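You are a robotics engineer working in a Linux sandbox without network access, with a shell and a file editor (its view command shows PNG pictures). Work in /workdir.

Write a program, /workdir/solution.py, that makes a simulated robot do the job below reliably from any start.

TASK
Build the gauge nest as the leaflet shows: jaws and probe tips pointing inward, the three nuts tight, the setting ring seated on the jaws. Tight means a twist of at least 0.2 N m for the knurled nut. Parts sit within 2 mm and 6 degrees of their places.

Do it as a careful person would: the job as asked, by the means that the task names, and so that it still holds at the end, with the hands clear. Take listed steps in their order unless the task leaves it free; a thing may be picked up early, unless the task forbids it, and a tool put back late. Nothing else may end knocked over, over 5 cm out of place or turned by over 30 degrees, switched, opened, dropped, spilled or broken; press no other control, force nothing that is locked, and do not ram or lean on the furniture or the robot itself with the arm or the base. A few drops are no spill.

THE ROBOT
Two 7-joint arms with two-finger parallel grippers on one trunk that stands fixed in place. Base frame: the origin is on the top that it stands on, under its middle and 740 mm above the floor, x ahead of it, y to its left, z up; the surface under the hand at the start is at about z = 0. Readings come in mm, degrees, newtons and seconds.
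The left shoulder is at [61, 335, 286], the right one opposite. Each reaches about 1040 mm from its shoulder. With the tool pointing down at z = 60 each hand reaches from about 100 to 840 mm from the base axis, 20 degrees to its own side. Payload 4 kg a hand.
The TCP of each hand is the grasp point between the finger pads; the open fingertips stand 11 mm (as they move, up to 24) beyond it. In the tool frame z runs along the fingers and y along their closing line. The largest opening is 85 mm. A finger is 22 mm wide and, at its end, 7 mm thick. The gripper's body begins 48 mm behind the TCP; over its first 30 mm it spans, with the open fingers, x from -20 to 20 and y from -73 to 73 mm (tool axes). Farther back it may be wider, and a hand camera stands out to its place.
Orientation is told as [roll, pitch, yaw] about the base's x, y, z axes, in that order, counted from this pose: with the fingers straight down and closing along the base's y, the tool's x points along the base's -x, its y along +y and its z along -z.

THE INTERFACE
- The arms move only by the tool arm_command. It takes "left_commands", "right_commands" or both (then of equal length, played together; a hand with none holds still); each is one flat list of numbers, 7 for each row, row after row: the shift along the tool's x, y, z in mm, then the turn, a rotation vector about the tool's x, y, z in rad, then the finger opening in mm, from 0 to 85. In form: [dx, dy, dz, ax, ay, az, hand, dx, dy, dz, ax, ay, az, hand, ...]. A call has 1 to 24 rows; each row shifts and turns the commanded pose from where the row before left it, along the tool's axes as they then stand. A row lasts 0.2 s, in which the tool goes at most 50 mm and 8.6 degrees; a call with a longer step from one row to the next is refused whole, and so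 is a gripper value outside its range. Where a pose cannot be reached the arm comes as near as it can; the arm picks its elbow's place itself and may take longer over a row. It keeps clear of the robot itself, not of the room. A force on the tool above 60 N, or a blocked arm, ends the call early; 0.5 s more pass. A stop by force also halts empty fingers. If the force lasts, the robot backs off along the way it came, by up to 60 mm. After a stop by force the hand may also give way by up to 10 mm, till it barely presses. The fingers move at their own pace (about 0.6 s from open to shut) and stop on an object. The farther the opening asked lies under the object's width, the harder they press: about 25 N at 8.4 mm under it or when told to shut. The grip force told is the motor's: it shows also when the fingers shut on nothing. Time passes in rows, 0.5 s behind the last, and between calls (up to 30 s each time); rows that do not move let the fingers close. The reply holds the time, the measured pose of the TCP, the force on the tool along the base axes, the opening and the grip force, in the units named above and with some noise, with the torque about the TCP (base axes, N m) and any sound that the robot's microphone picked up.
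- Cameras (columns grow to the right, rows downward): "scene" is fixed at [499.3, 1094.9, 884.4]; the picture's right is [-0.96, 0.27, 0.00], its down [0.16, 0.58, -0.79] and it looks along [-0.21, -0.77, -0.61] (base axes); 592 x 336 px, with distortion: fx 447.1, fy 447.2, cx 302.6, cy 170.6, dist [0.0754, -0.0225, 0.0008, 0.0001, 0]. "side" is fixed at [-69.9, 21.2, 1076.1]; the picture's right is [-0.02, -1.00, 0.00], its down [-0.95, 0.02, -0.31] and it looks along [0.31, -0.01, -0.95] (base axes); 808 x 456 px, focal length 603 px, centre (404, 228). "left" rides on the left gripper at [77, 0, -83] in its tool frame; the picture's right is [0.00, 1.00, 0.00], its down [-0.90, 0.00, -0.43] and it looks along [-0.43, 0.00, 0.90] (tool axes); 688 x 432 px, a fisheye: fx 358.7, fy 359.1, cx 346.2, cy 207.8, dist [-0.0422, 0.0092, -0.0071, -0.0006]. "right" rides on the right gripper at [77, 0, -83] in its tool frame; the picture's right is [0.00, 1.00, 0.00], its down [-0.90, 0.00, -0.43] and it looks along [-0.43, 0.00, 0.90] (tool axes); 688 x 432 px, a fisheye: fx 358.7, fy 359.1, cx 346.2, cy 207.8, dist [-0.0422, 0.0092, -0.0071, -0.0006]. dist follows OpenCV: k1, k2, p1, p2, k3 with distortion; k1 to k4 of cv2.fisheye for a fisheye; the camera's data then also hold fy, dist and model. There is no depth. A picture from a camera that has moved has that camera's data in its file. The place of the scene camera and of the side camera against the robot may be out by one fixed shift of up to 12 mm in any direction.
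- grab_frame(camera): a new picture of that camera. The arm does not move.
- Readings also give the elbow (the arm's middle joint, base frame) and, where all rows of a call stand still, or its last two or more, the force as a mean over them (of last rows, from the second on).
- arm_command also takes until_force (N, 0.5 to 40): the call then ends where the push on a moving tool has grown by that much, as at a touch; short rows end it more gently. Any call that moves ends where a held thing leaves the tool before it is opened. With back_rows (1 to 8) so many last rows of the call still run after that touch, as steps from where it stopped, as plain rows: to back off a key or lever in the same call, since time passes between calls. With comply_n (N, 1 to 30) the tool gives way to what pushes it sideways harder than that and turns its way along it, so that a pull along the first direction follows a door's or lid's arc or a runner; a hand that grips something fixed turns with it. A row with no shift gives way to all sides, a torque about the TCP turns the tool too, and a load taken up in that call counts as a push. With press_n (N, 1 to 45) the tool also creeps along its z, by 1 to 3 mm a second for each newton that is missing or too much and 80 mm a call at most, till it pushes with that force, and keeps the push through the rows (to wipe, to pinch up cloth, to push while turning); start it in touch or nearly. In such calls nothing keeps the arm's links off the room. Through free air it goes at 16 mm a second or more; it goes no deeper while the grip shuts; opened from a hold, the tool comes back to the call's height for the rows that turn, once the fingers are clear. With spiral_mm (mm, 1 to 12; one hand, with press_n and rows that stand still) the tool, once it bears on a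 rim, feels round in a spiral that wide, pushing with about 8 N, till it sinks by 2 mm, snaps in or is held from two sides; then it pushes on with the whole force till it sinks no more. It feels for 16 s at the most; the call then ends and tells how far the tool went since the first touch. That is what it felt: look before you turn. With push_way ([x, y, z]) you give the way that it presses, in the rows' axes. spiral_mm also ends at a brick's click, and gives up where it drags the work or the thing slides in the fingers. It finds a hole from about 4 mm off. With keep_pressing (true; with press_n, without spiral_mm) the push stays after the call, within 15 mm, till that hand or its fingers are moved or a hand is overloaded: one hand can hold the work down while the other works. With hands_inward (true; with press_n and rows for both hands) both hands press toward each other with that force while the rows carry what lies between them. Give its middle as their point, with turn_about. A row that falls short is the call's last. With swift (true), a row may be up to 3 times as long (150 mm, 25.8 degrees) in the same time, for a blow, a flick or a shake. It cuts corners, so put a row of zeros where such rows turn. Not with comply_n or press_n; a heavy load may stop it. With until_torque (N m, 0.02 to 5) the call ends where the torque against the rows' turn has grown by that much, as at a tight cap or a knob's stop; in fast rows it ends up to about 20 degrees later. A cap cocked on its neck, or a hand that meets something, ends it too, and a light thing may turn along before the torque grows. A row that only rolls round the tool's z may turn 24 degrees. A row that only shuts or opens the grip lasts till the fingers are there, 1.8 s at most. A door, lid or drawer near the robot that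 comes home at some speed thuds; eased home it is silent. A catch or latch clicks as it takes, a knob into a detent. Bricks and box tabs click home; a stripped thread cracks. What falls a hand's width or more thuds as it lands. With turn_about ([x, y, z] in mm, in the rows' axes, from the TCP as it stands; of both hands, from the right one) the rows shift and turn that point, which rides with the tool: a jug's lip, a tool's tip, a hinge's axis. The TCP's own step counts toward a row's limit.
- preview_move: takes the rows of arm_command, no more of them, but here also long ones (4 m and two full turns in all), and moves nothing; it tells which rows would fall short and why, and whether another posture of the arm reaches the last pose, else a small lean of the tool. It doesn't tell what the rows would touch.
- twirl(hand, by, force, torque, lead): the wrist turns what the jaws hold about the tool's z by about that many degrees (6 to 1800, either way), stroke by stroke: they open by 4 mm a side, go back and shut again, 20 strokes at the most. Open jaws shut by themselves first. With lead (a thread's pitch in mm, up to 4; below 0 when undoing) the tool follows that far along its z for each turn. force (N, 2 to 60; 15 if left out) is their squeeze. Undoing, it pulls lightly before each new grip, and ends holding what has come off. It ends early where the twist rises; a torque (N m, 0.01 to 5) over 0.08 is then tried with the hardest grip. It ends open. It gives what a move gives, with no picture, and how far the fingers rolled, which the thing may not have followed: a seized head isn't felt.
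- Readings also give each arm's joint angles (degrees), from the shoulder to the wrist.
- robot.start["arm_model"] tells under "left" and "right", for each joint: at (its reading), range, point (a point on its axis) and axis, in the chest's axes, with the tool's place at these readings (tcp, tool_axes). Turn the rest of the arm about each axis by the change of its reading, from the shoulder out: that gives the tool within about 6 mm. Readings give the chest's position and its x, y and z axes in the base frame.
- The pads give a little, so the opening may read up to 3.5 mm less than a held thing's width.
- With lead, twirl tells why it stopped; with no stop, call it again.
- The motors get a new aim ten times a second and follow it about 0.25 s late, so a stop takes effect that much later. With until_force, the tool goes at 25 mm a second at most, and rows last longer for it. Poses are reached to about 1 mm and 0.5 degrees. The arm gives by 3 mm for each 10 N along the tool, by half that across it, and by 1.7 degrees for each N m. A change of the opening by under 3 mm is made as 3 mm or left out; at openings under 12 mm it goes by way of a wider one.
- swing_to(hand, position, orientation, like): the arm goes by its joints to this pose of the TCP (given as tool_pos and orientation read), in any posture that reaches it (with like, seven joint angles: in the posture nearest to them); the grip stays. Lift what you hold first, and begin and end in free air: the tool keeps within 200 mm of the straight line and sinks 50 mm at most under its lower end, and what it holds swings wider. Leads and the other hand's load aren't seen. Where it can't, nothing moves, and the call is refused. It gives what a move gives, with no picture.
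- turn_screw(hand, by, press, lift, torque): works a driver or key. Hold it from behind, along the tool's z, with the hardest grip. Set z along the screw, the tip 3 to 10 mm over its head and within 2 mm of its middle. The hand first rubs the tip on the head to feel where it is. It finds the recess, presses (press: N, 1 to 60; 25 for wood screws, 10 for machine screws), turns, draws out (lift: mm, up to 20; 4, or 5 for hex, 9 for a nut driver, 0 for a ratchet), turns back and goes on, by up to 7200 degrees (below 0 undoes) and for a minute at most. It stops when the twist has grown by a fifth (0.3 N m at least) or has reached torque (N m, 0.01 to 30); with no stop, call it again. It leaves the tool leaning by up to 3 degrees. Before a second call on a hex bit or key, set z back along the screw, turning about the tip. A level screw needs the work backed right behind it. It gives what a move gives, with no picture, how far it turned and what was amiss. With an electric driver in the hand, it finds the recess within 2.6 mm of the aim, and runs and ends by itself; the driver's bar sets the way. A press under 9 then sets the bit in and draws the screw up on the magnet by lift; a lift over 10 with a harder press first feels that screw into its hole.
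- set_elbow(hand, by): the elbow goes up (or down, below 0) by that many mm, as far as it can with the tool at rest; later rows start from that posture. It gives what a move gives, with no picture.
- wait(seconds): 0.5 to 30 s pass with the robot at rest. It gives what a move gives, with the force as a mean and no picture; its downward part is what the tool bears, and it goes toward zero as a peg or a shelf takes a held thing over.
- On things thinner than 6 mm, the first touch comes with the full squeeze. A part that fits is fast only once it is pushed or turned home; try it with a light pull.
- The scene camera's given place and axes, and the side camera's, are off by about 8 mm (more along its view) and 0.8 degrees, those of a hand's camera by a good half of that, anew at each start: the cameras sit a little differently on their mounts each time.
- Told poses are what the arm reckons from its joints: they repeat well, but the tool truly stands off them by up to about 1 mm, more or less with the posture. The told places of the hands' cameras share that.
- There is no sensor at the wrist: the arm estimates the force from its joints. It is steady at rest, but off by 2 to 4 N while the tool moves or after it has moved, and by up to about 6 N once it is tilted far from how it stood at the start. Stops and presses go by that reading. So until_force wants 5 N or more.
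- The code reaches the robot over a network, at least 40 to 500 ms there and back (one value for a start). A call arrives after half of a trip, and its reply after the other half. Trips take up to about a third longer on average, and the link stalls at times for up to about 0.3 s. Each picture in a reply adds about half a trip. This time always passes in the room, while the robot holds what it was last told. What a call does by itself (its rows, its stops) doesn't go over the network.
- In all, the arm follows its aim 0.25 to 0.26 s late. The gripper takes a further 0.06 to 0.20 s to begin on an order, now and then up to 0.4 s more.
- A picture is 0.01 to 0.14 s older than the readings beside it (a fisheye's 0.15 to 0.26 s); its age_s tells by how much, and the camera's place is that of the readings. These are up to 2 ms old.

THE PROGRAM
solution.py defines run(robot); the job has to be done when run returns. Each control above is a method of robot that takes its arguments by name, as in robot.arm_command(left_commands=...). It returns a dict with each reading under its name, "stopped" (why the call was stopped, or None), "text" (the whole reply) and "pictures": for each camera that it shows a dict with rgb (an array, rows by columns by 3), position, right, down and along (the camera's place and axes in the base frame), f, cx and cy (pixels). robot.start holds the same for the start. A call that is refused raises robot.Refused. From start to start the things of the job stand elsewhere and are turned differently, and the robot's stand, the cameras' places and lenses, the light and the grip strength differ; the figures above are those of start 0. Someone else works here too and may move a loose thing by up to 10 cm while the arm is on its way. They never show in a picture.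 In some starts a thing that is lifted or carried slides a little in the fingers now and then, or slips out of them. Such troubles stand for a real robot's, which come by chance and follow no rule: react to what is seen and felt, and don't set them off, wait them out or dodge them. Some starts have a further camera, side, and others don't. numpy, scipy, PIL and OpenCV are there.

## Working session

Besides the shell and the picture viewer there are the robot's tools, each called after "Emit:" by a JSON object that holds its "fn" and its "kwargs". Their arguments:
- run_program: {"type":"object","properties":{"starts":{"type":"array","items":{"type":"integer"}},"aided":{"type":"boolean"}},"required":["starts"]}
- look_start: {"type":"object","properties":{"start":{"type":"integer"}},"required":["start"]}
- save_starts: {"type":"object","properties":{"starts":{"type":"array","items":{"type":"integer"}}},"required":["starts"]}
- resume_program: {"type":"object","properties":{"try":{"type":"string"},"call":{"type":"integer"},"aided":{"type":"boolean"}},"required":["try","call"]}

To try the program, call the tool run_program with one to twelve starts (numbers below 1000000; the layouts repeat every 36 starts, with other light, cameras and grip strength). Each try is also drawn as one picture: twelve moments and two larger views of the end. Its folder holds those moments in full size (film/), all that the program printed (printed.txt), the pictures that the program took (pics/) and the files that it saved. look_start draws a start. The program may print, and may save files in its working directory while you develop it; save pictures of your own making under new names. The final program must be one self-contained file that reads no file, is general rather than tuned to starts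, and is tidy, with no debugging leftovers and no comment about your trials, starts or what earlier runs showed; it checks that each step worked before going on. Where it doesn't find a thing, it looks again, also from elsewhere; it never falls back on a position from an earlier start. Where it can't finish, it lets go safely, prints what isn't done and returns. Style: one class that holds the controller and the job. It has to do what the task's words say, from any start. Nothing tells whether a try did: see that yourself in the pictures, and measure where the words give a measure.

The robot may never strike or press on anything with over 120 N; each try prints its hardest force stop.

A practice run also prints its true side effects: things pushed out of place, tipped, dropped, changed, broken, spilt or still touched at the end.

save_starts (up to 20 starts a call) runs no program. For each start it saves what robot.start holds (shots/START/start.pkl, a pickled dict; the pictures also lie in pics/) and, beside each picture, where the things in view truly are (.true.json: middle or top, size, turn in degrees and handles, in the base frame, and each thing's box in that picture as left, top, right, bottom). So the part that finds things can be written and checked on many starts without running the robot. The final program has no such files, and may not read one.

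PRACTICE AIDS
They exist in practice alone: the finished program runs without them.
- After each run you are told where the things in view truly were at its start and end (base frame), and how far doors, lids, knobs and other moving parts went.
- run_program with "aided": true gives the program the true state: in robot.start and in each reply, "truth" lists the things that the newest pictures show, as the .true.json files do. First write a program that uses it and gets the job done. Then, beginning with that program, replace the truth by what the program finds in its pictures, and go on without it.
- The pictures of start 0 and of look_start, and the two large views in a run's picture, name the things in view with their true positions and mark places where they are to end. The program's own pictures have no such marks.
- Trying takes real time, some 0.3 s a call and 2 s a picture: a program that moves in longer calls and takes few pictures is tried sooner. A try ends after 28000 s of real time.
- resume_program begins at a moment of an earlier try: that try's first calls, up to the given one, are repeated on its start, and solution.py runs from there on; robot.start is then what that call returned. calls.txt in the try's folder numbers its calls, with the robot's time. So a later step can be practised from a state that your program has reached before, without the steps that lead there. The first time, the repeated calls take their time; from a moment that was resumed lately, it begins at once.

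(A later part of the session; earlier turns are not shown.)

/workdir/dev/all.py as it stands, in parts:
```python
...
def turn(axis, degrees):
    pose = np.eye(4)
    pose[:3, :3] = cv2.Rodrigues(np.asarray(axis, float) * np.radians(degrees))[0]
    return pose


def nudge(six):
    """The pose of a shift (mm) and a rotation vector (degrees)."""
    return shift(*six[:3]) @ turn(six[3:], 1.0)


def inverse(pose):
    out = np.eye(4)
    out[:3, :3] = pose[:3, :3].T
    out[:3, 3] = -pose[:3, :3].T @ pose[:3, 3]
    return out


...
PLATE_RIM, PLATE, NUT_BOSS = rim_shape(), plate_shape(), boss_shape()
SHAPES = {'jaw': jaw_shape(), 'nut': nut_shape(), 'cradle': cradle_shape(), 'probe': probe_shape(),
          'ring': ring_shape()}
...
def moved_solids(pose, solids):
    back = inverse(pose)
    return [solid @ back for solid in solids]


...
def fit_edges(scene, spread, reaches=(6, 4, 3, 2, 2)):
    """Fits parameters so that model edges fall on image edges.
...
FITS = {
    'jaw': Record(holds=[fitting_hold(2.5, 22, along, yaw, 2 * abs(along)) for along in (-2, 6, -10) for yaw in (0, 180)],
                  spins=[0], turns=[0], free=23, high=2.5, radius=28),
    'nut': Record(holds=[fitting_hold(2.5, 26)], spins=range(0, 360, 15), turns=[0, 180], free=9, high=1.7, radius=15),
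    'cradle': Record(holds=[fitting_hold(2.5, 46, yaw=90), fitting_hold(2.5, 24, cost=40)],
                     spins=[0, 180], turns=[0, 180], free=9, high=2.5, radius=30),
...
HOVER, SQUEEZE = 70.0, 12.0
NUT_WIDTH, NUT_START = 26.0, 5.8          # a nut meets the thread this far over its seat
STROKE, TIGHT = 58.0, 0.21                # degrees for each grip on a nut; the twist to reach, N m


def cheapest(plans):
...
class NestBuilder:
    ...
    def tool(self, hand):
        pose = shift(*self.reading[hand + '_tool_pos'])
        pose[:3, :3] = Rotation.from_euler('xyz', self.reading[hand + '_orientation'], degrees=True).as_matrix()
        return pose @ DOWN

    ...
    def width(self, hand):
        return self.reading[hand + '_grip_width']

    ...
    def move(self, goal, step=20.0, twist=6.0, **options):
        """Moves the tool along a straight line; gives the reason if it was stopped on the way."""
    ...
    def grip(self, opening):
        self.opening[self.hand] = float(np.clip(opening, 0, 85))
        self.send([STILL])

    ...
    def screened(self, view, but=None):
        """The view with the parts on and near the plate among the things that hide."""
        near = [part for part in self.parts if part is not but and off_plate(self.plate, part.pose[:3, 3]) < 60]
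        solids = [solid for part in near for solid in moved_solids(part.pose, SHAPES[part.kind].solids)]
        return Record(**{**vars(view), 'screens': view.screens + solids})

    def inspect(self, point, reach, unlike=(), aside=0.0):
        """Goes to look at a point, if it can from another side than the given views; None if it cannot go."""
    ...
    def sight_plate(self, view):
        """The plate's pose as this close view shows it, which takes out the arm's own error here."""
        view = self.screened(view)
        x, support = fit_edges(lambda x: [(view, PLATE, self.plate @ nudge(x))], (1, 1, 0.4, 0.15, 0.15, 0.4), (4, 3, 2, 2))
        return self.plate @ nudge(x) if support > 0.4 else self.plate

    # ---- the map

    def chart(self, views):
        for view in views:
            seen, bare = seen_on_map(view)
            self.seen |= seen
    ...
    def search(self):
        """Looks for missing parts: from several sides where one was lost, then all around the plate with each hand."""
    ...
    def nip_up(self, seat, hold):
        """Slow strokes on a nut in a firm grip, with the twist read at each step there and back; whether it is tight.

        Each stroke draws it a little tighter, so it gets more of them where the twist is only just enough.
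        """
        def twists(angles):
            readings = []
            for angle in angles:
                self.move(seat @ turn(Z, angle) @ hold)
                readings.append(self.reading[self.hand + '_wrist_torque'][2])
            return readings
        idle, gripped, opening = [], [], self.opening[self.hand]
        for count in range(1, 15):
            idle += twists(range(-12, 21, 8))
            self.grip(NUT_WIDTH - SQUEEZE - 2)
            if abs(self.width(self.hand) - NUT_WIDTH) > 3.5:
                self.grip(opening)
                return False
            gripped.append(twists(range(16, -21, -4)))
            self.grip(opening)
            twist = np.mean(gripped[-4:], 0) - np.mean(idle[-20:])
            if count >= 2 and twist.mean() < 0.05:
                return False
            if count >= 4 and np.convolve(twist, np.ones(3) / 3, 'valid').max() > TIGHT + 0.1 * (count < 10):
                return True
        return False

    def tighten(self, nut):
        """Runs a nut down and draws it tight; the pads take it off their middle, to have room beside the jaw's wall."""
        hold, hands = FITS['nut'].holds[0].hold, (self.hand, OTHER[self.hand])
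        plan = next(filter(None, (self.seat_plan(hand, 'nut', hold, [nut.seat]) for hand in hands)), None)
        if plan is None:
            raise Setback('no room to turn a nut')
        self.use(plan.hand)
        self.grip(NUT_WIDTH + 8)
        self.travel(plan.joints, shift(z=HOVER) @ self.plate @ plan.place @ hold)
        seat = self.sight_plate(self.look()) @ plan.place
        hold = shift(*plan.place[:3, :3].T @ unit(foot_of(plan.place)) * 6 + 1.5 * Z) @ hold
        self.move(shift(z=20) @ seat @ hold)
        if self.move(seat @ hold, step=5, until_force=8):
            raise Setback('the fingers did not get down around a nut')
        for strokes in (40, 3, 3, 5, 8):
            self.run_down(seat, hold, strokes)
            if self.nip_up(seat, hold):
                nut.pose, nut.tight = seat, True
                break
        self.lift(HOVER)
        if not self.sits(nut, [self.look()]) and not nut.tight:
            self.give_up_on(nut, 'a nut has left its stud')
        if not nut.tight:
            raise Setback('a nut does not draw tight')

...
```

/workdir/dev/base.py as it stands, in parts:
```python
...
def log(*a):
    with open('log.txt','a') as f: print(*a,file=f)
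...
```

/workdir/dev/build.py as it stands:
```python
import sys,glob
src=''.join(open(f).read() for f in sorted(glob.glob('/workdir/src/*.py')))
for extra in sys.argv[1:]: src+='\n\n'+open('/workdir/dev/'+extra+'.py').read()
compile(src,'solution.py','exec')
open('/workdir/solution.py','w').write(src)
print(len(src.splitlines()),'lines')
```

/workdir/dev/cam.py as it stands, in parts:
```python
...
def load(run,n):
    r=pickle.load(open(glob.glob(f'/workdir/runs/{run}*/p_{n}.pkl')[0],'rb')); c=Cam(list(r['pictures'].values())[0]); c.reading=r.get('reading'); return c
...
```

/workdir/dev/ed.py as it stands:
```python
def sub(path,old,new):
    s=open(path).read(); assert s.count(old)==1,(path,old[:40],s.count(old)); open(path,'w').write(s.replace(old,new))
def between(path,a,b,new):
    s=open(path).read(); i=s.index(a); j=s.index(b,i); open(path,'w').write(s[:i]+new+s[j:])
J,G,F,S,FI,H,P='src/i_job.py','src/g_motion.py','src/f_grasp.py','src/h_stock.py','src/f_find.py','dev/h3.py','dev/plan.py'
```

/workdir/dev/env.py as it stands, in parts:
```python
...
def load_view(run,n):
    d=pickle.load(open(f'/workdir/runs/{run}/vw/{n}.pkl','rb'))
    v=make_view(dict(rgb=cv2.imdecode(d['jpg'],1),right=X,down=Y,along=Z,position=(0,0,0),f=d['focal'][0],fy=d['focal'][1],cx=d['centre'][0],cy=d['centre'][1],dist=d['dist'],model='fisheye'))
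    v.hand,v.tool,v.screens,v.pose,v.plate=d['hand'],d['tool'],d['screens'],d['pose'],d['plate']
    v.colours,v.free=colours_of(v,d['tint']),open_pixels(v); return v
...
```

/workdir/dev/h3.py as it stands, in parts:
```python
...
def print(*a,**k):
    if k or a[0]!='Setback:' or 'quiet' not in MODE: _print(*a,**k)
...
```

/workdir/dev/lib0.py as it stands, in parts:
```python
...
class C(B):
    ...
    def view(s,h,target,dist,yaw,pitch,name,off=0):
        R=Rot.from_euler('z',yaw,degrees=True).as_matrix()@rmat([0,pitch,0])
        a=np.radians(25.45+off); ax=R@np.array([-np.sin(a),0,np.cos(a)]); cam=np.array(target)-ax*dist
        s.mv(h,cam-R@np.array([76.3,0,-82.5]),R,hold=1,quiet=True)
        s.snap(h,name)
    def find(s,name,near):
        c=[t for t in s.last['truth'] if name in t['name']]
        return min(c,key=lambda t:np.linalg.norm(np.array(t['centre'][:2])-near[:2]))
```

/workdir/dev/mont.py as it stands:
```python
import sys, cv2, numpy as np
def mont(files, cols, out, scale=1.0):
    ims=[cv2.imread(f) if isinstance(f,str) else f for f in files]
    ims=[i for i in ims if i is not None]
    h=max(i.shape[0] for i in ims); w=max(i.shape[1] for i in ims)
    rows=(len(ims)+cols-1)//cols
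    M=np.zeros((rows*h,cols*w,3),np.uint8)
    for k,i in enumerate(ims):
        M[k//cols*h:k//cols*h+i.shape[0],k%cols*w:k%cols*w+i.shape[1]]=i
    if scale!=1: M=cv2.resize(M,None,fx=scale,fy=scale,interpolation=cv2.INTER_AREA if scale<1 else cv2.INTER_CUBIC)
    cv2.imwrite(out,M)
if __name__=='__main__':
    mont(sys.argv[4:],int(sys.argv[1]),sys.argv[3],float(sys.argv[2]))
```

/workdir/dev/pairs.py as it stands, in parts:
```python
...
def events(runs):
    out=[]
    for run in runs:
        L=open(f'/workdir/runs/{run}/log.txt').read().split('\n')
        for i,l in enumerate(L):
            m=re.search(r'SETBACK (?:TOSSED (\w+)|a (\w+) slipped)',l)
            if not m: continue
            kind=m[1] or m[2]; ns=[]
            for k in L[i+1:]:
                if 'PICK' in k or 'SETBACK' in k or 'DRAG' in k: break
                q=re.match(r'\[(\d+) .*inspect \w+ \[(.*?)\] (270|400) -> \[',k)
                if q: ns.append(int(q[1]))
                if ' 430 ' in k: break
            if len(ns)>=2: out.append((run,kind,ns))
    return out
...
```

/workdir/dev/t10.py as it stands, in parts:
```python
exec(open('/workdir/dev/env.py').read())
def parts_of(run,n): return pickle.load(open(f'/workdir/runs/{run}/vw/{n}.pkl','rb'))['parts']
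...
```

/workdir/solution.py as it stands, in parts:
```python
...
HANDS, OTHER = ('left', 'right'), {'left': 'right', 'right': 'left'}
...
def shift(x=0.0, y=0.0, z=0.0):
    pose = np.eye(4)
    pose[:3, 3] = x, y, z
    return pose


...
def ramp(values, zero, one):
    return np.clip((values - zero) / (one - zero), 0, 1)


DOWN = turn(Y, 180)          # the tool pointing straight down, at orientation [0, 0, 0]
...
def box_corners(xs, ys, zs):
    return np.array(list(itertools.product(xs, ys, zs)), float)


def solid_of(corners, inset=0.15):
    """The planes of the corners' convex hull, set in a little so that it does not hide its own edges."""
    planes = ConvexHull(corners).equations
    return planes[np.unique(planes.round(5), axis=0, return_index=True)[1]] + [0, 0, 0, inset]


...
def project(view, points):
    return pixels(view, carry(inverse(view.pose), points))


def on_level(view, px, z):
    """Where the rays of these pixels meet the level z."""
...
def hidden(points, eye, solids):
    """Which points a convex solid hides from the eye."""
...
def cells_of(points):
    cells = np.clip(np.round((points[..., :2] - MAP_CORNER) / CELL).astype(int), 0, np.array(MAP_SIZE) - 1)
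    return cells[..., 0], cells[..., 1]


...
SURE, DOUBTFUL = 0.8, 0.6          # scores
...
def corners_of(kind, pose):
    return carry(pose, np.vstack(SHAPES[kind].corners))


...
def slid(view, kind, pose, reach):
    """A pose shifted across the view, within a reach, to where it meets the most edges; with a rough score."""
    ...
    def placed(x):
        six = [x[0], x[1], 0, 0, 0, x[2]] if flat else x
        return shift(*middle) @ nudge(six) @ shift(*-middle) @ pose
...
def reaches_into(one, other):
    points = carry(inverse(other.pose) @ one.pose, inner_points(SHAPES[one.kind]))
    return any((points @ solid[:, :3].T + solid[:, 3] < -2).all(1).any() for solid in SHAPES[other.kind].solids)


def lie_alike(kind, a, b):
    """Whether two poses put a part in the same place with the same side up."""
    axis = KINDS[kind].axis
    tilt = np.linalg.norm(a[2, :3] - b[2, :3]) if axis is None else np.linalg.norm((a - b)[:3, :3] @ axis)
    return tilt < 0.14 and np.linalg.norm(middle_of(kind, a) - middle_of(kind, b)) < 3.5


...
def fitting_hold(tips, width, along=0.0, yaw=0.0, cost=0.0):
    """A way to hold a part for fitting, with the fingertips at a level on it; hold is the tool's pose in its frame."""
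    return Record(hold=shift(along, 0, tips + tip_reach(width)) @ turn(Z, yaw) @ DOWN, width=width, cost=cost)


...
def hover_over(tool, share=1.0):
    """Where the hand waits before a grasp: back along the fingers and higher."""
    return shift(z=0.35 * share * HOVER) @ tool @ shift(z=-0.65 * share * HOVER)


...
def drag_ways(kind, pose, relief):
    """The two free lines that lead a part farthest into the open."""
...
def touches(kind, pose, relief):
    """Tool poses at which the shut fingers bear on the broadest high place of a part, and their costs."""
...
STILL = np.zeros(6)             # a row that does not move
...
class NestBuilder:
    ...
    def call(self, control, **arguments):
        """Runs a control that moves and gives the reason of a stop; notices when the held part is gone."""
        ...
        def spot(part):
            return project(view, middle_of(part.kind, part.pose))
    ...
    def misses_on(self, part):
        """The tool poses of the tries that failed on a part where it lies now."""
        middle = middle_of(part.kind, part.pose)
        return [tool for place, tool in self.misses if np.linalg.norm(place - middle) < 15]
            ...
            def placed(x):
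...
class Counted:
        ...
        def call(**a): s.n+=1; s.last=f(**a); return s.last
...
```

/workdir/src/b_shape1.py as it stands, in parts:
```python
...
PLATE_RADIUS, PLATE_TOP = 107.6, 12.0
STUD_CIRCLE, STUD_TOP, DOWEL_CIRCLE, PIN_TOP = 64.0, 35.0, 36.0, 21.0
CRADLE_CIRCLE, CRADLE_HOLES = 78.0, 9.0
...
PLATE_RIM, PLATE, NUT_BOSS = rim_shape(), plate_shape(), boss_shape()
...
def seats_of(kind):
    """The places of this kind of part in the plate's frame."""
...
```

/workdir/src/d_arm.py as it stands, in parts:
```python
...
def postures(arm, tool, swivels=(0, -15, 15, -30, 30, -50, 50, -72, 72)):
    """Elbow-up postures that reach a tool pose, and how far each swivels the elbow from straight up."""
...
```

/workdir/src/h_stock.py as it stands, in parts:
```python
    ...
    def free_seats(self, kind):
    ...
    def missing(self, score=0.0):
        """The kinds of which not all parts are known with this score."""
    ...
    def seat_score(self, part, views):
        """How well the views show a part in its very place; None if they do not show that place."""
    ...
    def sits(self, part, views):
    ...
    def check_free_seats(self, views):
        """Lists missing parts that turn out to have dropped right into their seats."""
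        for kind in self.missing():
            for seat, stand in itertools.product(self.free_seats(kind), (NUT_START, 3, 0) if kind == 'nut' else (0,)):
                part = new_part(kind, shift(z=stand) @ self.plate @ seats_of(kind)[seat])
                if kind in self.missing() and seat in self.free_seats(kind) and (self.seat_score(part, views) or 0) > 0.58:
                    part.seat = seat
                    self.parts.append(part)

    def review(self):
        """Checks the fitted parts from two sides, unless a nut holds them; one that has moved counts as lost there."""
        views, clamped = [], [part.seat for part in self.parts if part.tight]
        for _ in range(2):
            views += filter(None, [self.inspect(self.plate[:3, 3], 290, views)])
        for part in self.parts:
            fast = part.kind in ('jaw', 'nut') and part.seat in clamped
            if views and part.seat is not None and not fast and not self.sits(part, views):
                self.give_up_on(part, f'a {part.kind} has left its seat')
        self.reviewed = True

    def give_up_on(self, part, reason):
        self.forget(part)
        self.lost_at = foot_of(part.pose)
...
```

```bash
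cd /workdir && cat > dev/t11.py <<'EOF'
exec(open('/workdir/dev/env.py').read())
import re
for d in sorted(glob.glob('/workdir/runs/032_start*')+glob.glob('/workdir/runs/043_start*')):
    run=d.split('/')[-1]; T=open(d+'/log.txt').read(); ns=[int(m) for m in re.findall(r'\[(\d+) \d+s\]  plate',T)]
    for n in ns:
        if not os.path.exists(f'{d}/vw/{n}.pkl'): continue
        v=load_view(run,n); b=NestBuilder.__new__(NestBuilder); b.parts=pickle.load(open(f'{d}/vw/{n}.pkl','rb'))['parts']; b.plate=v.plate
        if re.search(r'\[%d \d+s\]  hold'%n,T):
            kind=re.findall(r'PICK \w+ (\w+)',T[:T.index('[%d '%n)])[-1]
            v.screens=v.screens+moved_solids(v.tool@inverse(FITS[kind].holds[0].hold),SHAPES[kind].solids)
        else: kind='-'
        s=b.screened(v)
        f=lambda P,sp,r:fit_edges(lambda x:[(s,PLATE,P@nudge(x))],(sp,sp,.4,.15,.15,.4),r)
        x,s1=f(b.plate,1,(4,3,2,2)); y,s2=f(b.plate,1.5,(8,5,3,2,2))
        if np.abs(x-y).max()>0.15 or s2<0.7: print(run,n,kind,x.round(1),round(s1,2),y.round(1),round(s2,2))
EOF
time python3 dev/t11.py
```

```text
032_start78 520 cradle [-0.5 -0.9  0.2  0.1  0.1  0.1] 0.81 [-0.6 -1.  -0.   0.1  0.1  0.1] 0.82
032_start78 592 probe [-1.5  0.3  0.3 -0.  -0.   0.4] 0.75 [-1.9  0.2  0.1 -0.  -0.   0.3] 0.72
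032_start79 840 cradle [-0.1  0.5  0.2 -0.  -0.1  0.1] 0.44 [-0.1  0.5  0.2 -0.  -0.1  0.1] 0.44
032_start79 877 cradle [ 1.2 -0.1  0.2 -0.1  0.1 -0.2] 0.72 [ 1.3 -0.3 -0.  -0.1  0.1 -0.2] 0.74
032_start80 551 cradle [-0.5  0.4  0.6 -0.  -0.  -0. ] 0.78 [-0.7  0.5  0.4 -0.  -0.  -0.2] 0.83
032_start80 573 cradle [ 0.5  0.1  0.2 -0.1 -0.1 -0.5] 0.59 [ 0.5  0.1  0.2 -0.  -0.1 -0.5] 0.58
032_start80 647 probe [ 0.1  0.7  0.3  0.1 -0.   0.1] 0.67 [ 0.1  0.7  0.3  0.1 -0.   0.1] 0.67
032_start81 244 nut [ 0.5  0.5  0.4 -0.   0.   0.1] 0.8 [0.6 0.3 0.3 0.  0.  0.1] 0.76
032_start81 630 probe [ 1.   0.3  0.1 -0.  -0.  -0.3] 0.69 [ 1.   0.3  0.1 -0.  -0.  -0.3] 0.7
032_start83 392 nut [ 0.3  0.7  0.6  0.   0.1 -0.3] 0.78 [ 0.4  1.1  0.5 -0.   0.1 -0.1] 0.75
032_start83 657 ring [ 1.2  0.3 -0.  -0.  -0.  -0. ] 0.86 [1.5 0.2 0.1 0.  0.  0. ] 0.82
032_start84 716 cradle [ 0.4  0.7  0.2 -0.   0.1  0.4] 0.67 [ 0.1  1.3  0.6 -0.1  0.1 -0. ] 0.71
032_start84 805 probe [-1.3  0.7  0.1  0.  -0.1  0.4] 0.7 [-1.3  0.7  0.   0.  -0.1  0.4] 0.67
032_start85 604 cradle [ 0.3  0.5  0.1 -0.1  0.1 -0.1] 0.67 [ 0.4  0.5  0.1 -0.1  0.1 -0.1] 0.67
043_start103 583 cradle [-0.4 -0.6  1.  -0.1 -0.1  0.3] 0.8 [-1.  -0.3  0.3  0.1 -0.1  0.2] 0.87
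043_start103 619 cradle [ 1.5 -0.   0.4  0.   0.1 -0.1] 0.83 [ 1.7  0.3  0.1  0.1  0.1 -0.1] 0.83
043_start103 737 probe [ 0.4  1.7 -0.   0.  -0.  -0. ] 0.67 [ 0.4  1.7 -0.1  0.  -0.   0. ] 0.68
043_start108 106 nut [-0.5  0.3  0.4 -0.  -0.  -0.2] 0.69 [-0.5  0.7  0.4 -0.1 -0.  -0. ] 0.7
043_start108 405 nut [ 1.3 -1.8  0.3 -0.  -0.  -0.2] 0.72 [ 1.5 -2.1  0.4  0.  -0.  -0.1] 0.78
043_start108 633 cradle [ 0.5  0.6 -0.3 -0.1  0.2  0.4] 0.7 [ 0.4  0.7 -0.3 -0.2  0.2 -0.1] 0.7
real	0m30.836s
user	0m51.661s
sys	0m0.124s
```

```bash
cd /workdir && python3 - <<'EOF'
exec(open('dev/ed.py').read())
sub(G,"""        x, support = fit_edges(lambda x: [(view, PLATE, self.plate @ nudge(x))], (1, 1, 0.4, 0.15, 0.15, 0.4), (4, 3, 2, 2))
        return self.plate @ nudge(x) if support > 0.4 else self.plate
""","""        x, support = fit_edges(lambda x: [(view, PLATE, self.plate @ nudge(x))],
                               (1.5, 1.5, 0.4, 0.15, 0.15, 0.4), (8, 5, 3, 2, 2))
        return self.plate @ nudge(x) if support > 0.4 else self.plate

    def aligned(self, view):
        \"\"\"The view, moved by the arm's own error so that it shows the plate in its known place.\"\"\"
        return Record(**{**vars(view), 'pose': self.plate @ inverse(self.sight_plate(view)) @ view.pose})
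""")
sub(S,"""        \"\"\"Lists missing parts that turn out to have dropped right into their seats.\"\"\"
""","""        \"\"\"Lists missing parts that turn out to have dropped right into their seats.\"\"\"
        views = list(map(self.aligned, views))
""")
sub(S,"""                if kind in self.missing() and seat in self.free_seats(kind) and (self.seat_score(part, views) or 0) > 0.58:
""","""                wanted = kind in self.missing() and seat in self.free_seats(kind)
                if wanted and (self.seat_score(part, views) or 0) > 0.58:
""")
between(S,"        views, clamped = [], [part.seat","        self.reviewed = True\n","""        views, clamped = [], [part.seat for part in self.parts if part.tight]
        fitted = [part for part in self.parts if part.seat is not None]
        for part in fitted:
            part.pose = self.plate @ seats_of(part.kind)[part.seat]
        for _ in range(2):
            views += map(self.aligned, filter(None, [self.inspect(self.plate[:3, 3], 290, views)]))
        for part in fitted:
            fast = part.kind in ('jaw', 'nut') and part.seat in clamped
            if views and not fast and not self.sits(part, views):
                self.give_up_on(part, f'a {part.kind} has left its seat')
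""")
between(J,"        Each stroke draws it a little tighter","    def tighten(","""        Each stroke draws it a little tighter, so the weaker the grip is, the more of them it gets.
        \"\"\"
        def twists(angles):
            readings = []
            for angle in angles:
                self.move(seat @ turn(Z, angle) @ hold)
                readings.append(self.reading[self.hand + '_wrist_torque'][2])
            return readings
        idle, gripped, squeeze, peak, opening = [], [], 0.0, 0.0, self.opening[self.hand]
        for count in range(1, 51):
            idle += twists(range(-12, 21, 8))
            self.grip(NUT_WIDTH - SQUEEZE - 2)
            if abs(self.width(self.hand) - NUT_WIDTH) > 3.5:
                self.grip(opening)
                return False
            gripped.append(twists(range(16, -21, -4)))
            squeeze = max(squeeze, self.reading[self.hand + '_gripper_force'])
            self.grip(opening)
            if count >= 2 and np.mean(gripped) - np.mean(idle) < 0.05:
                return False
            if count >= 4:
                twist = np.mean(gripped[-4:], 0) - np.mean(idle[-20:])
                peak = max(peak, np.convolve(twist, np.ones(3) / 3, 'valid').max())
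            if peak > TIGHT and count >= min(3 * (FIRM - squeeze), 36):
                return True
        return False

""")
sub(J,"for strokes in (40, 3, 3, 5, 8):","for strokes in (42, 3, 3, 5, 8):")
sub(F,"STROKE, TIGHT = 58.0, 0.21                # degrees for each grip on a nut; the twist to reach, N m\n","STROKE, TIGHT = 58.0, 0.21                # degrees for each grip on a nut; the twist to reach, N m\nFIRM = 34.0                               # N; a grip this strong draws a nut well past that twist at once\n")
sub('src/b_shape1.py',"STUD_CIRCLE, STUD_TOP, DOWEL_CIRCLE, PIN_TOP = 64.0, 35.0, 36.0, 21.0","STUD_CIRCLE, STUD_TOP, DOWEL_CIRCLE = 64.0, 35.0, 36.0")
EOF
sed -n '/def review/,/def give_up_on/p' src/h_stock.py
for x in b_shape1:135 d_arm:61 d_arm:74 f_find:61 f_find:182 f_find:196 f_find:222 f_find:262 f_grasp:11 f_grasp:32; do f=${x%:*}; n=${x#*:}; echo "--- $x"; sed -n "$((n-2)),$((n+1))p" src/$f.py; done
```

```text
    def review(self):
        """Checks the fitted parts from two sides, unless a nut holds them; one that has moved counts as lost there."""
        views, clamped = [], [part.seat for part in self.parts if part.tight]
        fitted = [part for part in self.parts if part.seat is not None]
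        for part in fitted:
            part.pose = self.plate @ seats_of(part.kind)[part.seat]
        for _ in range(2):
            views += map(self.aligned, filter(None, [self.inspect(self.plate[:3, 3], 290, views)]))
        for part in fitted:
            fast = part.kind in ('jaw', 'nut') and part.seat in clamped
            if views and not fast and not self.sits(part, views):
                self.give_up_on(part, f'a {part.kind} has left its seat')
        self.reviewed = True

    def give_up_on(self, part, reason):
--- b_shape1:135
    half, tip, solids = opening / 2, tip_reach(opening), []
    for side in (-1, 1):
        solids.append(solid_of(box_corners((-11.7, 11.7), (side * (half + 0.3), side * (half + 8)), (tip - 40, tip + 1))))
        solids.append(solid_of(box_corners((-10, 10), (side * (half + 5), side * (half + 17)), (tip - 45, tip - 5))))
--- d_arm:61
    line = carry(tool, arm.wrist) - arm.shoulder
    reach = np.linalg.norm(line)
    bend = np.degrees(np.arccos(np.clip((reach ** 2 - arm.upper ** 2 - arm.fore ** 2) / (2 * arm.upper * arm.fore), -1, 1)))
    ahead, along = line / reach, (arm.upper ** 2 - arm.fore ** 2 + reach ** 2) / (2 * reach)
--- d_arm:74
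        rest = ((frame @ turn(Z, roll) @ turn(Y, bend))[:3, :3].T @ tool[:3, :3]) @ arm.tool[:3, :3].T
        for side in (1, -1):
            wrist = np.degrees([np.arctan2(side * rest[1, 2], side * rest[0, 2]), side * np.arccos(np.clip(rest[2, 2], -1, 1)),
                                np.arctan2(side * rest[2, 1], -side * rest[2, 0])])
--- f_find:61
    for middle in MAP_POINTS[(disc + rim == cv2.dilate(disc + rim, square(100))) & (disc > 0.8) & (rim > 0.5)]:
        for view in views:
            x, support = fit_edges(lambda x: [(view, PLATE_RIM, shift(*middle + x))], (10, 10, 10), (20, 12, 8, 5, 3, 2))
            if support > 0.6 and seen_edges(view, PLATE_RIM, shift(*middle + x)).share > 0.6:
--- f_find:182
    body = project(view, carry(pose, inner_points(SHAPES[kind])))
    scores *= 1 - sample(view.colours['bench'], body[:, None] + slides).mean(0)
    return shift(*on_level(view, project(view, middle) + slides[scores.argmax()], middle[2]) - middle) @ pose, scores.max()

--- f_find:196
    for yaw in [0] if upright else range(0, 360, 6 if kind == 'probe' else 10):
        mark = carry(turn(Z, yaw) @ rest, traits.mark)
        yield slid(view, kind, shift(*on_level(view, px, mark[2]) - mark) @ turn(Z, yaw) @ rest, 4 if kind == 'probe' else 13)

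--- f_find:222
        colour = np.maximum(colour, ramp(view.light / np.median(view.light[around]), 0.65, 0.5))
    ground = np.maximum(view.colours['bench'], silhouette(view, PLATE_RIM, plate))
    return float(ramp(np.maximum(colour, view.clipped)[inside].mean(), 0.4, 0.85) * ramp(ground[around].mean(), 0.2, 0.5))

--- f_find:262

def fits_propped(views, kind, pose, seen_in, plate):
    """Poses and scores for a part that seems to be at this pose in one view, but may lean or lie on top of something."""
    middle, tilts = middle_of(kind, pose), range(-45, 46, 15)
--- f_grasp:11
def pinch(axis, width, enough, cost, *patches):
    """A way to pinch a part: the closing axis and the points that the pads may bear on, of which enough are wanted."""
    return Record(axis=axis, width=width, enough=enough, cost=cost, points=np.vstack([box_corners(*p) for p in patches]))

--- f_grasp:32
# it is free, how high it may seem to stand when it is home, and its radius.
FITS = {
    'jaw': Record(holds=[fitting_hold(2.5, 22, along, yaw, 2 * abs(along)) for along in (-2, 6, -10) for yaw in (0, 180)],
                  spins=[0], turns=[0], free=23, high=2.5, radius=28),
```

```bash
cd /workdir && for f in f_grasp g_motion h_stock i_job; do awk -v f=$f '{L[NR]=$0} END{for(i=1;i<=NR;i++) if(length(L[i])>120 && !(f=="f_grasp" && i<40)){print "--- " f ":" i; for(j=i-1;j<=i+1;j++) print L[j]}}' src/$f.py; done
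```

```text
--- f_grasp:112
    lever = (covered @ ((way.points - middle) @ across)) / np.maximum(count, 1)
    costs = way.cost + 0.4 * abs(tilt) + np.abs(lever) + 0.2 * np.abs(slides) + 40 * (1 - np.minimum(count / way.enough, 1))
    holds = np.tile(np.eye(4), (len(tips), 1, 1))
--- f_grasp:155
        end = middle_of(kind, pose) * [1, 1, 0] + line
        blocked = np.mean([relief[cells_of(corners + share * line)][:, 0] > level + 2 for share in np.linspace(0.2, 1, 9)])
        room = off_relief(relief, end + np.array([100 * Z, (level + 30) * Z])) @ [1, 2]
--- g_motion:89
        try:
            stopped = self.call(self.robot.swing_to, hand=hand, position=goal[:3, 3].tolist(), orientation=angles.tolist(),
                                like=joints.tolist())
--- g_motion:115
        arm, side = self.arms[hand], 1 if hand == 'left' else -1
        joints = np.vstack([postures(arm, shift(*arm.shoulder[:2], 320) @ turn(Z, side * pan) @ shift(out) @ DOWN, (0, -15, 15))[0]
                            for pan in range(0, 81, 10) for out in (290, 360, 430)])
--- g_motion:167
            room = np.minimum(room, joint_room(arm, later))
        costs = (np.abs(swivels) + np.maximum(45 - gaps, 0) + np.maximum(25 - room, 0) + 3 * np.maximum(joints[:, 0] - 95, 0)
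                 + 0.1 * np.abs(joints - self.joints(hand)).sum(1) + np.where((gaps < margin) | (room < 3), np.inf, 0))
--- h_stock:26
        reach = 11 * view.focal[0] / distance(view.pose, find.pose)
        return [other for other in others if other.kind == find.kind and np.linalg.norm(spot(other) - spot(find)) < reach]

--- h_stock:31
        part = new_part(kind, pose)
        return not any(reaches_into(part, other) or reaches_into(other, part) for other in self.parts if other.seat is not None)

--- h_stock:82
            resting, merit = fit_resting(view, kind, px, self.plate, traits.rests)
            if merit > max(score + (-0.1 if leaning else 0.04), DOUBTFUL) and (score < DOUBTFUL or not lie_alike(kind, pose, resting)):
                pose, score = resting, merit
--- h_stock:114
        def focus():
            return self.plate[:3, 3] - 200 * Y if self.calibrated else self.arms[self.hand].shoulder * [1, 0.5, 0] + 250 * X

--- i_job:22
                      for solid in moved_solids(other.pose, SHAPES[other.kind].solids)]
        unseen = hidden(corners_of(part.kind, part.pose), (hover_over(goal) @ self.mount[hand])[:3, 3], neighbours).mean()
        return Record(hand=hand, part=part, grasp=grasp, joints=found.joints,
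--- i_job:80
        spots, walled = points[free], np.clip(relief[free][:, -1] - 40.0, 0, 150)
        awkward = {h: 4 * np.maximum(np.abs(np.linalg.norm(spots[:, :2] - self.arms[h].shoulder[:2], axis=1) - 500) - 150, 0)
                   for h in HANDS}
--- i_job:85
        costs = (np.linalg.norm(spots - part.pose[:3, 3], axis=1) + np.linalg.norm(spots - self.plate[:3, 3], axis=1)
                 + 4 * walled + awkward[hand] + np.min([awkward[h] + 150 * (h != hand) for h in fitters or HANDS], axis=0))
        while costs.min(initial=np.inf) < 2000:
--- i_job:123
        relief, plans = self.relief_without(part), []
        for way, touch in itertools.product(drag_ways(part.kind, part.pose, relief), touches(part.kind, part.pose, relief)):
            end = shift(*way.line) @ touch.tool
--- i_job:207

        One picture tells little of its distance, so for a small slide the likeliest place on its line of sight is taken.
        """
--- i_job:216
                return shift(*middle) @ slide @ shift(*-middle) @ planned
            x, support = fit_edges(lambda x: [(view, shape, view.tool @ placed(x))], (2, 0.5, 1.5, 2, 1), (7, 4, 3, 2, 2))
            if support > best.support + 0.03:
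--- i_job:269
        forward = [np.radians([0, 0, 0, 0, 0, STROKE / 7])] * 7
        steps, openings = [STILL, *forward, STILL, *np.negative(forward)], [NUT_WIDTH - 6] * 8 + [self.opening[self.hand]] * 8
        self.move(seat @ turn(Z, STROKE / 2) @ hold)
--- i_job:354
        if plan is None or len(self.misses_on(plan.part)) >= 4:
            stuck = [part for part in parts if len(self.misses_on(part)) >= 2 and part.score >= 0.7 and len(part.views) > 1]
            if drag := cheapest(filter(None, map(self.drag_plan, stuck))):
```

```bash
cd /workdir && python3 - <<'EOF'
exec(open('dev/ed.py').read())
B,D='src/b_shape1.py','src/d_arm.py'
sub(B,"""        solids.append(solid_of(box_corners((-11.7, 11.7), (side * (half + 0.3), side * (half + 8)), (tip - 40, tip + 1))))
        solids.append(solid_of(box_corners((-10, 10), (side * (half + 5), side * (half + 17)), (tip - 45, tip - 5))))
""","""        pad = box_corners((-11.7, 11.7), (side * (half + 0.3), side * (half + 8)), (tip - 40, tip + 1))
        link = box_corners((-10, 10), (side * (half + 5), side * (half + 17)), (tip - 45, tip - 5))
        solids += [solid_of(pad), solid_of(link)]
""")
sub(D,"""    bend = np.degrees(np.arccos(np.clip((reach ** 2 - arm.upper ** 2 - arm.fore ** 2) / (2 * arm.upper * arm.fore), -1, 1)))
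""","""    cosine = (reach ** 2 - arm.upper ** 2 - arm.fore ** 2) / (2 * arm.upper * arm.fore)
    bend = np.degrees(np.arccos(np.clip(cosine, -1, 1)))
""")
sub(D,"""            wrist = np.degrees([np.arctan2(side * rest[1, 2], side * rest[0, 2]), side * np.arccos(np.clip(rest[2, 2], -1, 1)),
""","""            wrist = np.degrees([np.arctan2(side * rest[1, 2], side * rest[0, 2]),
                                side * np.arccos(np.clip(rest[2, 2], -1, 1)),
""")
sub(FI,"""            x, support = fit_edges(lambda x: [(view, PLATE_RIM, shift(*middle + x))], (10, 10, 10), (20, 12, 8, 5, 3, 2))
""","""            x, support = fit_edges(lambda x: [(view, PLATE_RIM, shift(*middle + x))],
                                   (10, 10, 10), (20, 12, 8, 5, 3, 2))
""")
sub(FI,"""    return shift(*on_level(view, project(view, middle) + slides[scores.argmax()], middle[2]) - middle) @ pose, scores.max()
""","""    best = on_level(view, project(view, middle) + slides[scores.argmax()], middle[2])
    return shift(*best - middle) @ pose, scores.max()
""")
sub(FI,"""        yield slid(view, kind, shift(*on_level(view, px, mark[2]) - mark) @ turn(Z, yaw) @ rest, 4 if kind == 'probe' else 13)
""","""        pose = shift(*on_level(view, px, mark[2]) - mark) @ turn(Z, yaw) @ rest
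        yield slid(view, kind, pose, 4 if kind == 'probe' else 13)
""")
sub(FI,"""    return float(ramp(np.maximum(colour, view.clipped)[inside].mean(), 0.4, 0.85) * ramp(ground[around].mean(), 0.2, 0.5))
""","""    filled = ramp(np.maximum(colour, view.clipped)[inside].mean(), 0.4, 0.85)
    return float(filled * ramp(ground[around].mean(), 0.2, 0.5))
""")
sub(FI,"Poses and scores for a part that seems to be at this pose in one view, but may lean or lie on top of something.","Poses and scores for a part that seems to be at this pose in one view, but may lean or lie on something.")
sub(F,"""    return Record(axis=axis, width=width, enough=enough, cost=cost, points=np.vstack([box_corners(*p) for p in patches]))
""","""    points = np.vstack([box_corners(*patch) for patch in patches])
    return Record(axis=axis, width=width, enough=enough, cost=cost, points=points)
""")
sub(F,"""    'jaw': Record(holds=[fitting_hold(2.5, 22, along, yaw, 2 * abs(along)) for along in (-2, 6, -10) for yaw in (0, 180)],
""","""    'jaw': Record(holds=[fitting_hold(2.5, 22, along, yaw, 2 * abs(along))
                         for along in (-2, 6, -10) for yaw in (0, 180)],
""")
sub(F,"""    costs = way.cost + 0.4 * abs(tilt) + np.abs(lever) + 0.2 * np.abs(slides) + 40 * (1 - np.minimum(count / way.enough, 1))
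""","""    scant = 1 - np.minimum(count / way.enough, 1)
    costs = way.cost + 0.4 * abs(tilt) + np.abs(lever) + 0.2 * np.abs(slides) + 40 * scant
""")
sub(F,"""        blocked = np.mean([relief[cells_of(corners + share * line)][:, 0] > level + 2 for share in np.linspace(0.2, 1, 9)])
""","""        blocked = np.mean([relief[cells_of(corners + share * line)][:, 0] > level + 2
                           for share in np.linspace(0.2, 1, 9)])
""")
sub(G,"""            stopped = self.call(self.robot.swing_to, hand=hand, position=goal[:3, 3].tolist(), orientation=angles.tolist(),
                                like=joints.tolist())
""","""            stopped = self.call(self.robot.swing_to, hand=hand, position=goal[:3, 3].tolist(),
                                orientation=angles.tolist(), like=joints.tolist())
""")
sub(G,"""        joints = np.vstack([postures(arm, shift(*arm.shoulder[:2], 320) @ turn(Z, side * pan) @ shift(out) @ DOWN, (0, -15, 15))[0]
                            for pan in range(0, 81, 10) for out in (290, 360, 430)])
""","""        tools = [shift(*arm.shoulder[:2], 320) @ turn(Z, side * pan) @ shift(out) @ DOWN
                 for pan in range(0, 81, 10) for out in (290, 360, 430)]
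        joints = np.vstack([postures(arm, tool, (0, -15, 15))[0] for tool in tools])
""")
sub(G,"""        costs = (np.abs(swivels) + np.maximum(45 - gaps, 0) + np.maximum(25 - room, 0) + 3 * np.maximum(joints[:, 0] - 95, 0)
                 + 0.1 * np.abs(joints - self.joints(hand)).sum(1) + np.where((gaps < margin) | (room < 3), np.inf, 0))
""","""        costs = (np.abs(swivels) + np.maximum(45 - gaps, 0) + np.maximum(25 - room, 0)
                 + 3 * np.maximum(joints[:, 0] - 95, 0) + 0.1 * np.abs(joints - self.joints(hand)).sum(1)
                 + np.where((gaps < margin) | (room < 3), np.inf, 0))
""")
sub(S,"""        return [other for other in others if other.kind == find.kind and np.linalg.norm(spot(other) - spot(find)) < reach]
""","""        return [other for other in others
                if other.kind == find.kind and np.linalg.norm(spot(other) - spot(find)) < reach]
""")
sub(S,"""        return not any(reaches_into(part, other) or reaches_into(other, part) for other in self.parts if other.seat is not None)
""","""        return not any(reaches_into(part, other) or reaches_into(other, part)
                       for other in self.parts if other.seat is not None)
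""")
sub(S,"""            if merit > max(score + (-0.1 if leaning else 0.04), DOUBTFUL) and (score < DOUBTFUL or not lie_alike(kind, pose, resting)):
""","""            better = merit > max(score + (-0.1 if leaning else 0.04), DOUBTFUL)
            if better and (score < DOUBTFUL or not lie_alike(kind, pose, resting)):
""")
sub(S,"""            return self.plate[:3, 3] - 200 * Y if self.calibrated else self.arms[self.hand].shoulder * [1, 0.5, 0] + 250 * X
""","""            if self.calibrated:
                return self.plate[:3, 3] - 200 * Y
            return self.arms[self.hand].shoulder * [1, 0.5, 0] + 250 * X
""")
sub(J,"""        unseen = hidden(corners_of(part.kind, part.pose), (hover_over(goal) @ self.mount[hand])[:3, 3], neighbours).mean()
""","""        eye = (hover_over(goal) @ self.mount[hand])[:3, 3]
        unseen = hidden(corners_of(part.kind, part.pose), eye, neighbours).mean()
""")
sub(J,"""        awkward = {h: 4 * np.maximum(np.abs(np.linalg.norm(spots[:, :2] - self.arms[h].shoulder[:2], axis=1) - 500) - 150, 0)
                   for h in HANDS}
""","""        reach = {h: np.linalg.norm(spots[:, :2] - self.arms[h].shoulder[:2], axis=1) for h in HANDS}
        awkward = {h: 4 * np.maximum(np.abs(reach[h] - 500) - 150, 0) for h in HANDS}
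""")
sub(J,"""                 + 4 * walled + awkward[hand] + np.min([awkward[h] + 150 * (h != hand) for h in fitters or HANDS], axis=0))
""","""                 + 4 * walled + awkward[hand] + np.min([awkward[h] + 150 * (h != hand) for h in fitters or HANDS], 0))
""")
sub(J,"""        for way, touch in itertools.product(drag_ways(part.kind, part.pose, relief), touches(part.kind, part.pose, relief)):
""","""        ways = drag_ways(part.kind, part.pose, relief)
        for way, touch in itertools.product(ways, touches(part.kind, part.pose, relief)):
""")
sub(J,"One picture tells little of its distance, so for a small slide the likeliest place on its line of sight is taken.","One picture tells little of its distance, so a small slide is put at the likeliest place on the line of sight.")
sub(J,"""            x, support = fit_edges(lambda x: [(view, shape, view.tool @ placed(x))], (2, 0.5, 1.5, 2, 1), (7, 4, 3, 2, 2))
""","""            x, support = fit_edges(lambda x: [(view, shape, view.tool @ placed(x))],
                                   (2, 0.5, 1.5, 2, 1), (7, 4, 3, 2, 2))
""")
sub(J,"""        steps, openings = [STILL, *forward, STILL, *np.negative(forward)], [NUT_WIDTH - 6] * 8 + [self.opening[self.hand]] * 8
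""","""        steps = [STILL, *forward, STILL, *np.negative(forward)]
        openings = [NUT_WIDTH - 6] * 8 + [self.opening[self.hand]] * 8
""")
sub(J,"""            stuck = [part for part in parts if len(self.misses_on(part)) >= 2 and part.score >= 0.7 and len(part.views) > 1]
""","""            stuck = [part for part in parts
                     if len(self.misses_on(part)) >= 2 and part.score >= 0.7 and len(part.views) > 1]
""")
EOF
awk 'length>120{print FILENAME":"FNR": "$0}' src/*.py; python3 dev/build.py; python3 -m pyflakes solution.py 2>&1 | head; sed -n '/def free_places/,/def is_handy/p' solution.py; sed -n '/^def slid/,/^def best_of/p' solution.py; sed -n '/^def guesses_at/,/^def silhouette/p' solution.py
cat > dev/t12.py <<'EOF'
exec(open('/workdir/dev/env.py').read())
import re
for d in sorted(glob.glob('/workdir/runs/032_start*')+glob.glob('/workdir/runs/043_start*')):
    run=d.split('/')[-1]; T=open(d+'/log.txt').read()
    for n in sorted({int(a) for a,b in re.findall(r'\[(\d+) \d+s\]  sits \w+ \S+\n\[(\d+) \d+s\]  sits',T) if a==b}):
        ns=sorted(int(f[:-4]) for f in os.listdir(d+'/vw')); ns=[k for k in ns if k<=n][-2:]
        V=[load_view(run,k) for k in ns]; b=NestBuilder.__new__(NestBuilder); b.parts=pickle.load(open(f'{d}/vw/{ns[-1]}.pkl','rb'))['parts']; b.plate=V[-1].plate
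        F=[p for p in b.parts if p.seat is not None]; f=lambda V:' '.join(f'{p.kind[0]}{100*(b.seat_score(p,V) or 0):.0f}' for p in F if p.kind in('cradle','probe','ring') or (p.kind=='jaw' and not any(q.tight and q.seat==p.seat for q in F)))
        old=f(V)
        for p in F: p.pose=b.plate@seats_of(p.kind)[p.seat]
        print(run[-3:],n,old,'|',f([b.aligned(v) for v in V]))
EOF
python3 dev/t12.py
```

```text
2107 lines
python3.13: No module named pyflakes
    def free_places(self, hand, part, grasp):
        """Places on the bench where a hand can set a part down in this grasp, near and easy ones first."""
        relief, points = self.relief_without(part)[::10, ::10], MAP_POINTS[::10, ::10]
        free = (relief[..., 15] == 0) & (off_trunk(points + 100 * Z) > 110) & (points[..., 0] > 90)
        free &= np.linalg.norm(points - foot_of(part.pose), axis=-1) > 30
        spots, walled = points[free], np.clip(relief[free][:, -1] - 40.0, 0, 150)
        reach = {h: np.linalg.norm(spots[:, :2] - self.arms[h].shoulder[:2], axis=1) for h in HANDS}
        awkward = {h: 4 * np.maximum(np.abs(reach[h] - 500) - 150, 0) for h in HANDS}
        fitters = [h for h in HANDS if any(self.seat_plan(h, part.kind, way.hold, self.free_seats(part.kind))
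                                           for way in FITS[part.kind].holds[:2])]
        costs = (np.linalg.norm(spots - part.pose[:3, 3], axis=1) + np.linalg.norm(spots - self.plate[:3, 3], axis=1)
                 + 4 * walled + awkward[hand] + np.min([awkward[h] + 150 * (h != hand) for h in fitters or HANDS], 0))
        while costs.min(initial=np.inf) < 2000:
            spot, places = spots[costs.argmin()], []
            costs[np.linalg.norm(spots - spot, axis=1) < 60] = np.inf
            for yaw in range(0, 360, 30):
                pose = shift(*spot) @ turn(Z, yaw) @ grasp.rest
                goal = shift(z=grasp.drop) @ pose @ grasp.hold
                if found := self.posture(hand, shift(z=HOVER) @ goal, goal):
                    places.append(Record(pose=pose, goal=goal, joints=found.joints, cost=found.cost))
            yield from sorted(places, key=lambda place: place.cost)[:2]

    def is_handy(self, part, was):
def slid(view, kind, pose, reach):
    """A pose shifted across the view, within a reach, to where it meets the most edges; with a rough score."""
    maps, edges, middle = edge_maps(view), seen_edges(view, SHAPES[kind], pose), middle_of(kind, pose)
    if edges.share < 0.5:
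        return pose, 0.0
    steps = np.unique(np.round(np.linspace(-reach, reach, 21) * view.focal[0] / distance(view.pose, pose)).astype(int))
    slides = np.dstack(np.meshgrid(steps, steps)).reshape(-1, 2)
    bins = np.round(np.arctan2(*edges.normals.T[::-1]) * 8 / np.pi).astype(int) % 8
    at = np.clip(np.round(edges.px).astype(int)[:, None] + slides, 0, np.array(maps.shape[:0:-1]) - 1)
    scores = maps[bins[:, None], at[..., 1], at[..., 0]].mean(0, np.float32)
    body = project(view, carry(pose, inner_points(SHAPES[kind])))
    scores *= 1 - sample(view.colours['bench'], body[:, None] + slides).mean(0)
    best = on_level(view, project(view, middle) + slides[scores.argmax()], middle[2])
    return shift(*best - middle) @ pose, scores.max()


def best_of(fits, count):
def guesses_at(view, kind, px, level, rest):
    """Poses of a part that rests in this way at this level with its mark near this pixel, each with a rough score."""
    traits, rest = KINDS[kind], shift(z=level) @ grounded(kind, rest)
    upright = traits.axis is not None and abs(rest[2, :3] @ traits.axis) > 0.9
    for yaw in [0] if upright else range(0, 360, 6 if kind == 'probe' else 10):
        mark = carry(turn(Z, yaw) @ rest, traits.mark)
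        pose = shift(*on_level(view, px, mark[2]) - mark) @ turn(Z, yaw) @ rest
        yield slid(view, kind, pose, 4 if kind == 'probe' else 13)


def silhouette(view, shape, pose):
t78 661 c79 c84 c83 p76 p67 p74 r76 | c81 c88 c82 p78 p66 p73 r79
t79 139 j85 j83 | j85 j81
t79 176 j83 j81 | j83 j80
t79 1027 c82 c85 c86 p75 p74 p80 r80 | c82 c84 c85 p72 p72 p80 r80
t80 239 j95 j0 | j95 j0
t80 242 j95 j0 | j95 j0
t80 730 c80 c88 c84 p75 p62 p73 r79 | c82 c87 c88 p77 p62 p73 r82
t81 663 c79 c82 c84 p70 p68 p70 r84 | c80 c83 c85 p72 p70 p71 r81
t82 667 c81 c83 c80 p66 p48 p65 r79 | c79 c85 c81 p68 p62 p66 r78
t82 679 c81 c83 c81 p69 p68 r82 p67 | c81 c82 c81 p71 p69 r81 p61
t83 669 c81 c78 c79 p76 p63 p70 r81 | c82 c80 c78 p78 p65 p73 r82
t84 57 j0 | j0
t84 281 j80 j88 | j81 j88
t84 287 j82 j68 | j82 j67
t84 702 c85 c77 | c85 c77
t84 737 c91 c91 c91 | c90 c91 c93
t84 743 c77 c79 c88 | c77 c80 c88
t84 831 c83 c74 c80 p72 p66 p61 | c84 c78 c80 p75 p70 p63
t84 871 c79 c71 c74 p64 p59 p58 r75 | c82 c76 c75 p69 p67 p62 r77
t85 702 c75 c77 c83 p65 p68 p68 r80 | c79 c76 c86 p65 p70 p68 r77
t86 670 c77 c78 c76 p66 p65 p57 r77 | c78 c78 c77 p66 p63 p56 r77
t87 1044 c83 c80 c80 p67 p57 p64 r77 | c81 c84 c81 p67 p65 p64 r75
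103 37  | 
103 705 c77 c85 c87 p68 p72 | c80 c86 c88 p71 p72
103 785 c81 c0 c82 p55 p77 p74 r71 | c80 c84 c82 p60 p76 p73 r76
103 797 c76 c80 p0 p68 p62 r76 c85 | c73 c83 p71 p69 p61 r76 c84
103 809 c79 c83 p74 p75 r75 c84 p59 | c79 c81 p71 p77 r75 c85 p62
108 546  | 
108 567  | 
108 806 c79 c74 c34 p55 p43 p64 r71 | c80 c77 c75 p55 p70 p64 r73
108 910 c86 c82 p67 p78 p48 r76 c80 | c85 c83 p63 p75 p71 r76 c79
108 922 c81 c82 p65 p77 r80 c81 p75 | c83 c82 p65 p79 r69 c76 p75
```

```bash
cd /workdir && python3 dev/build.py && python3 - <<'EOF'
import ast,builtins,symtable
src=open('solution.py').read(); t=symtable.symtable(src,'s','exec'); top={s.get_name() for s in t.get_symbols() if s.is_assigned() or s.is_imported() or s.is_namespace()}
used=set()
def walk(t):
    for s in t.get_symbols():
        if s.is_referenced() and (s.is_global()): used.add(s.get_name())
    for c in t.get_children(): walk(c)
walk(t); print('undefined',[u for u in used if u not in top and not hasattr(builtins,u)]); print('unused',sorted(top-used))
cls=[n for n in ast.parse(src).body if isinstance(n,ast.ClassDef)]; print([c.name for c in cls],[f.name for f in cls[0].body if isinstance(f,ast.FunctionDef) and '.'+f.name not in src])
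EOF
grep -n -E "open\(|pickle|truth" solution.py; cp solution.py final_044.py
```

```text
2107 lines
undefined []
unused ['run']
['NestBuilder'] ['__init__']
```

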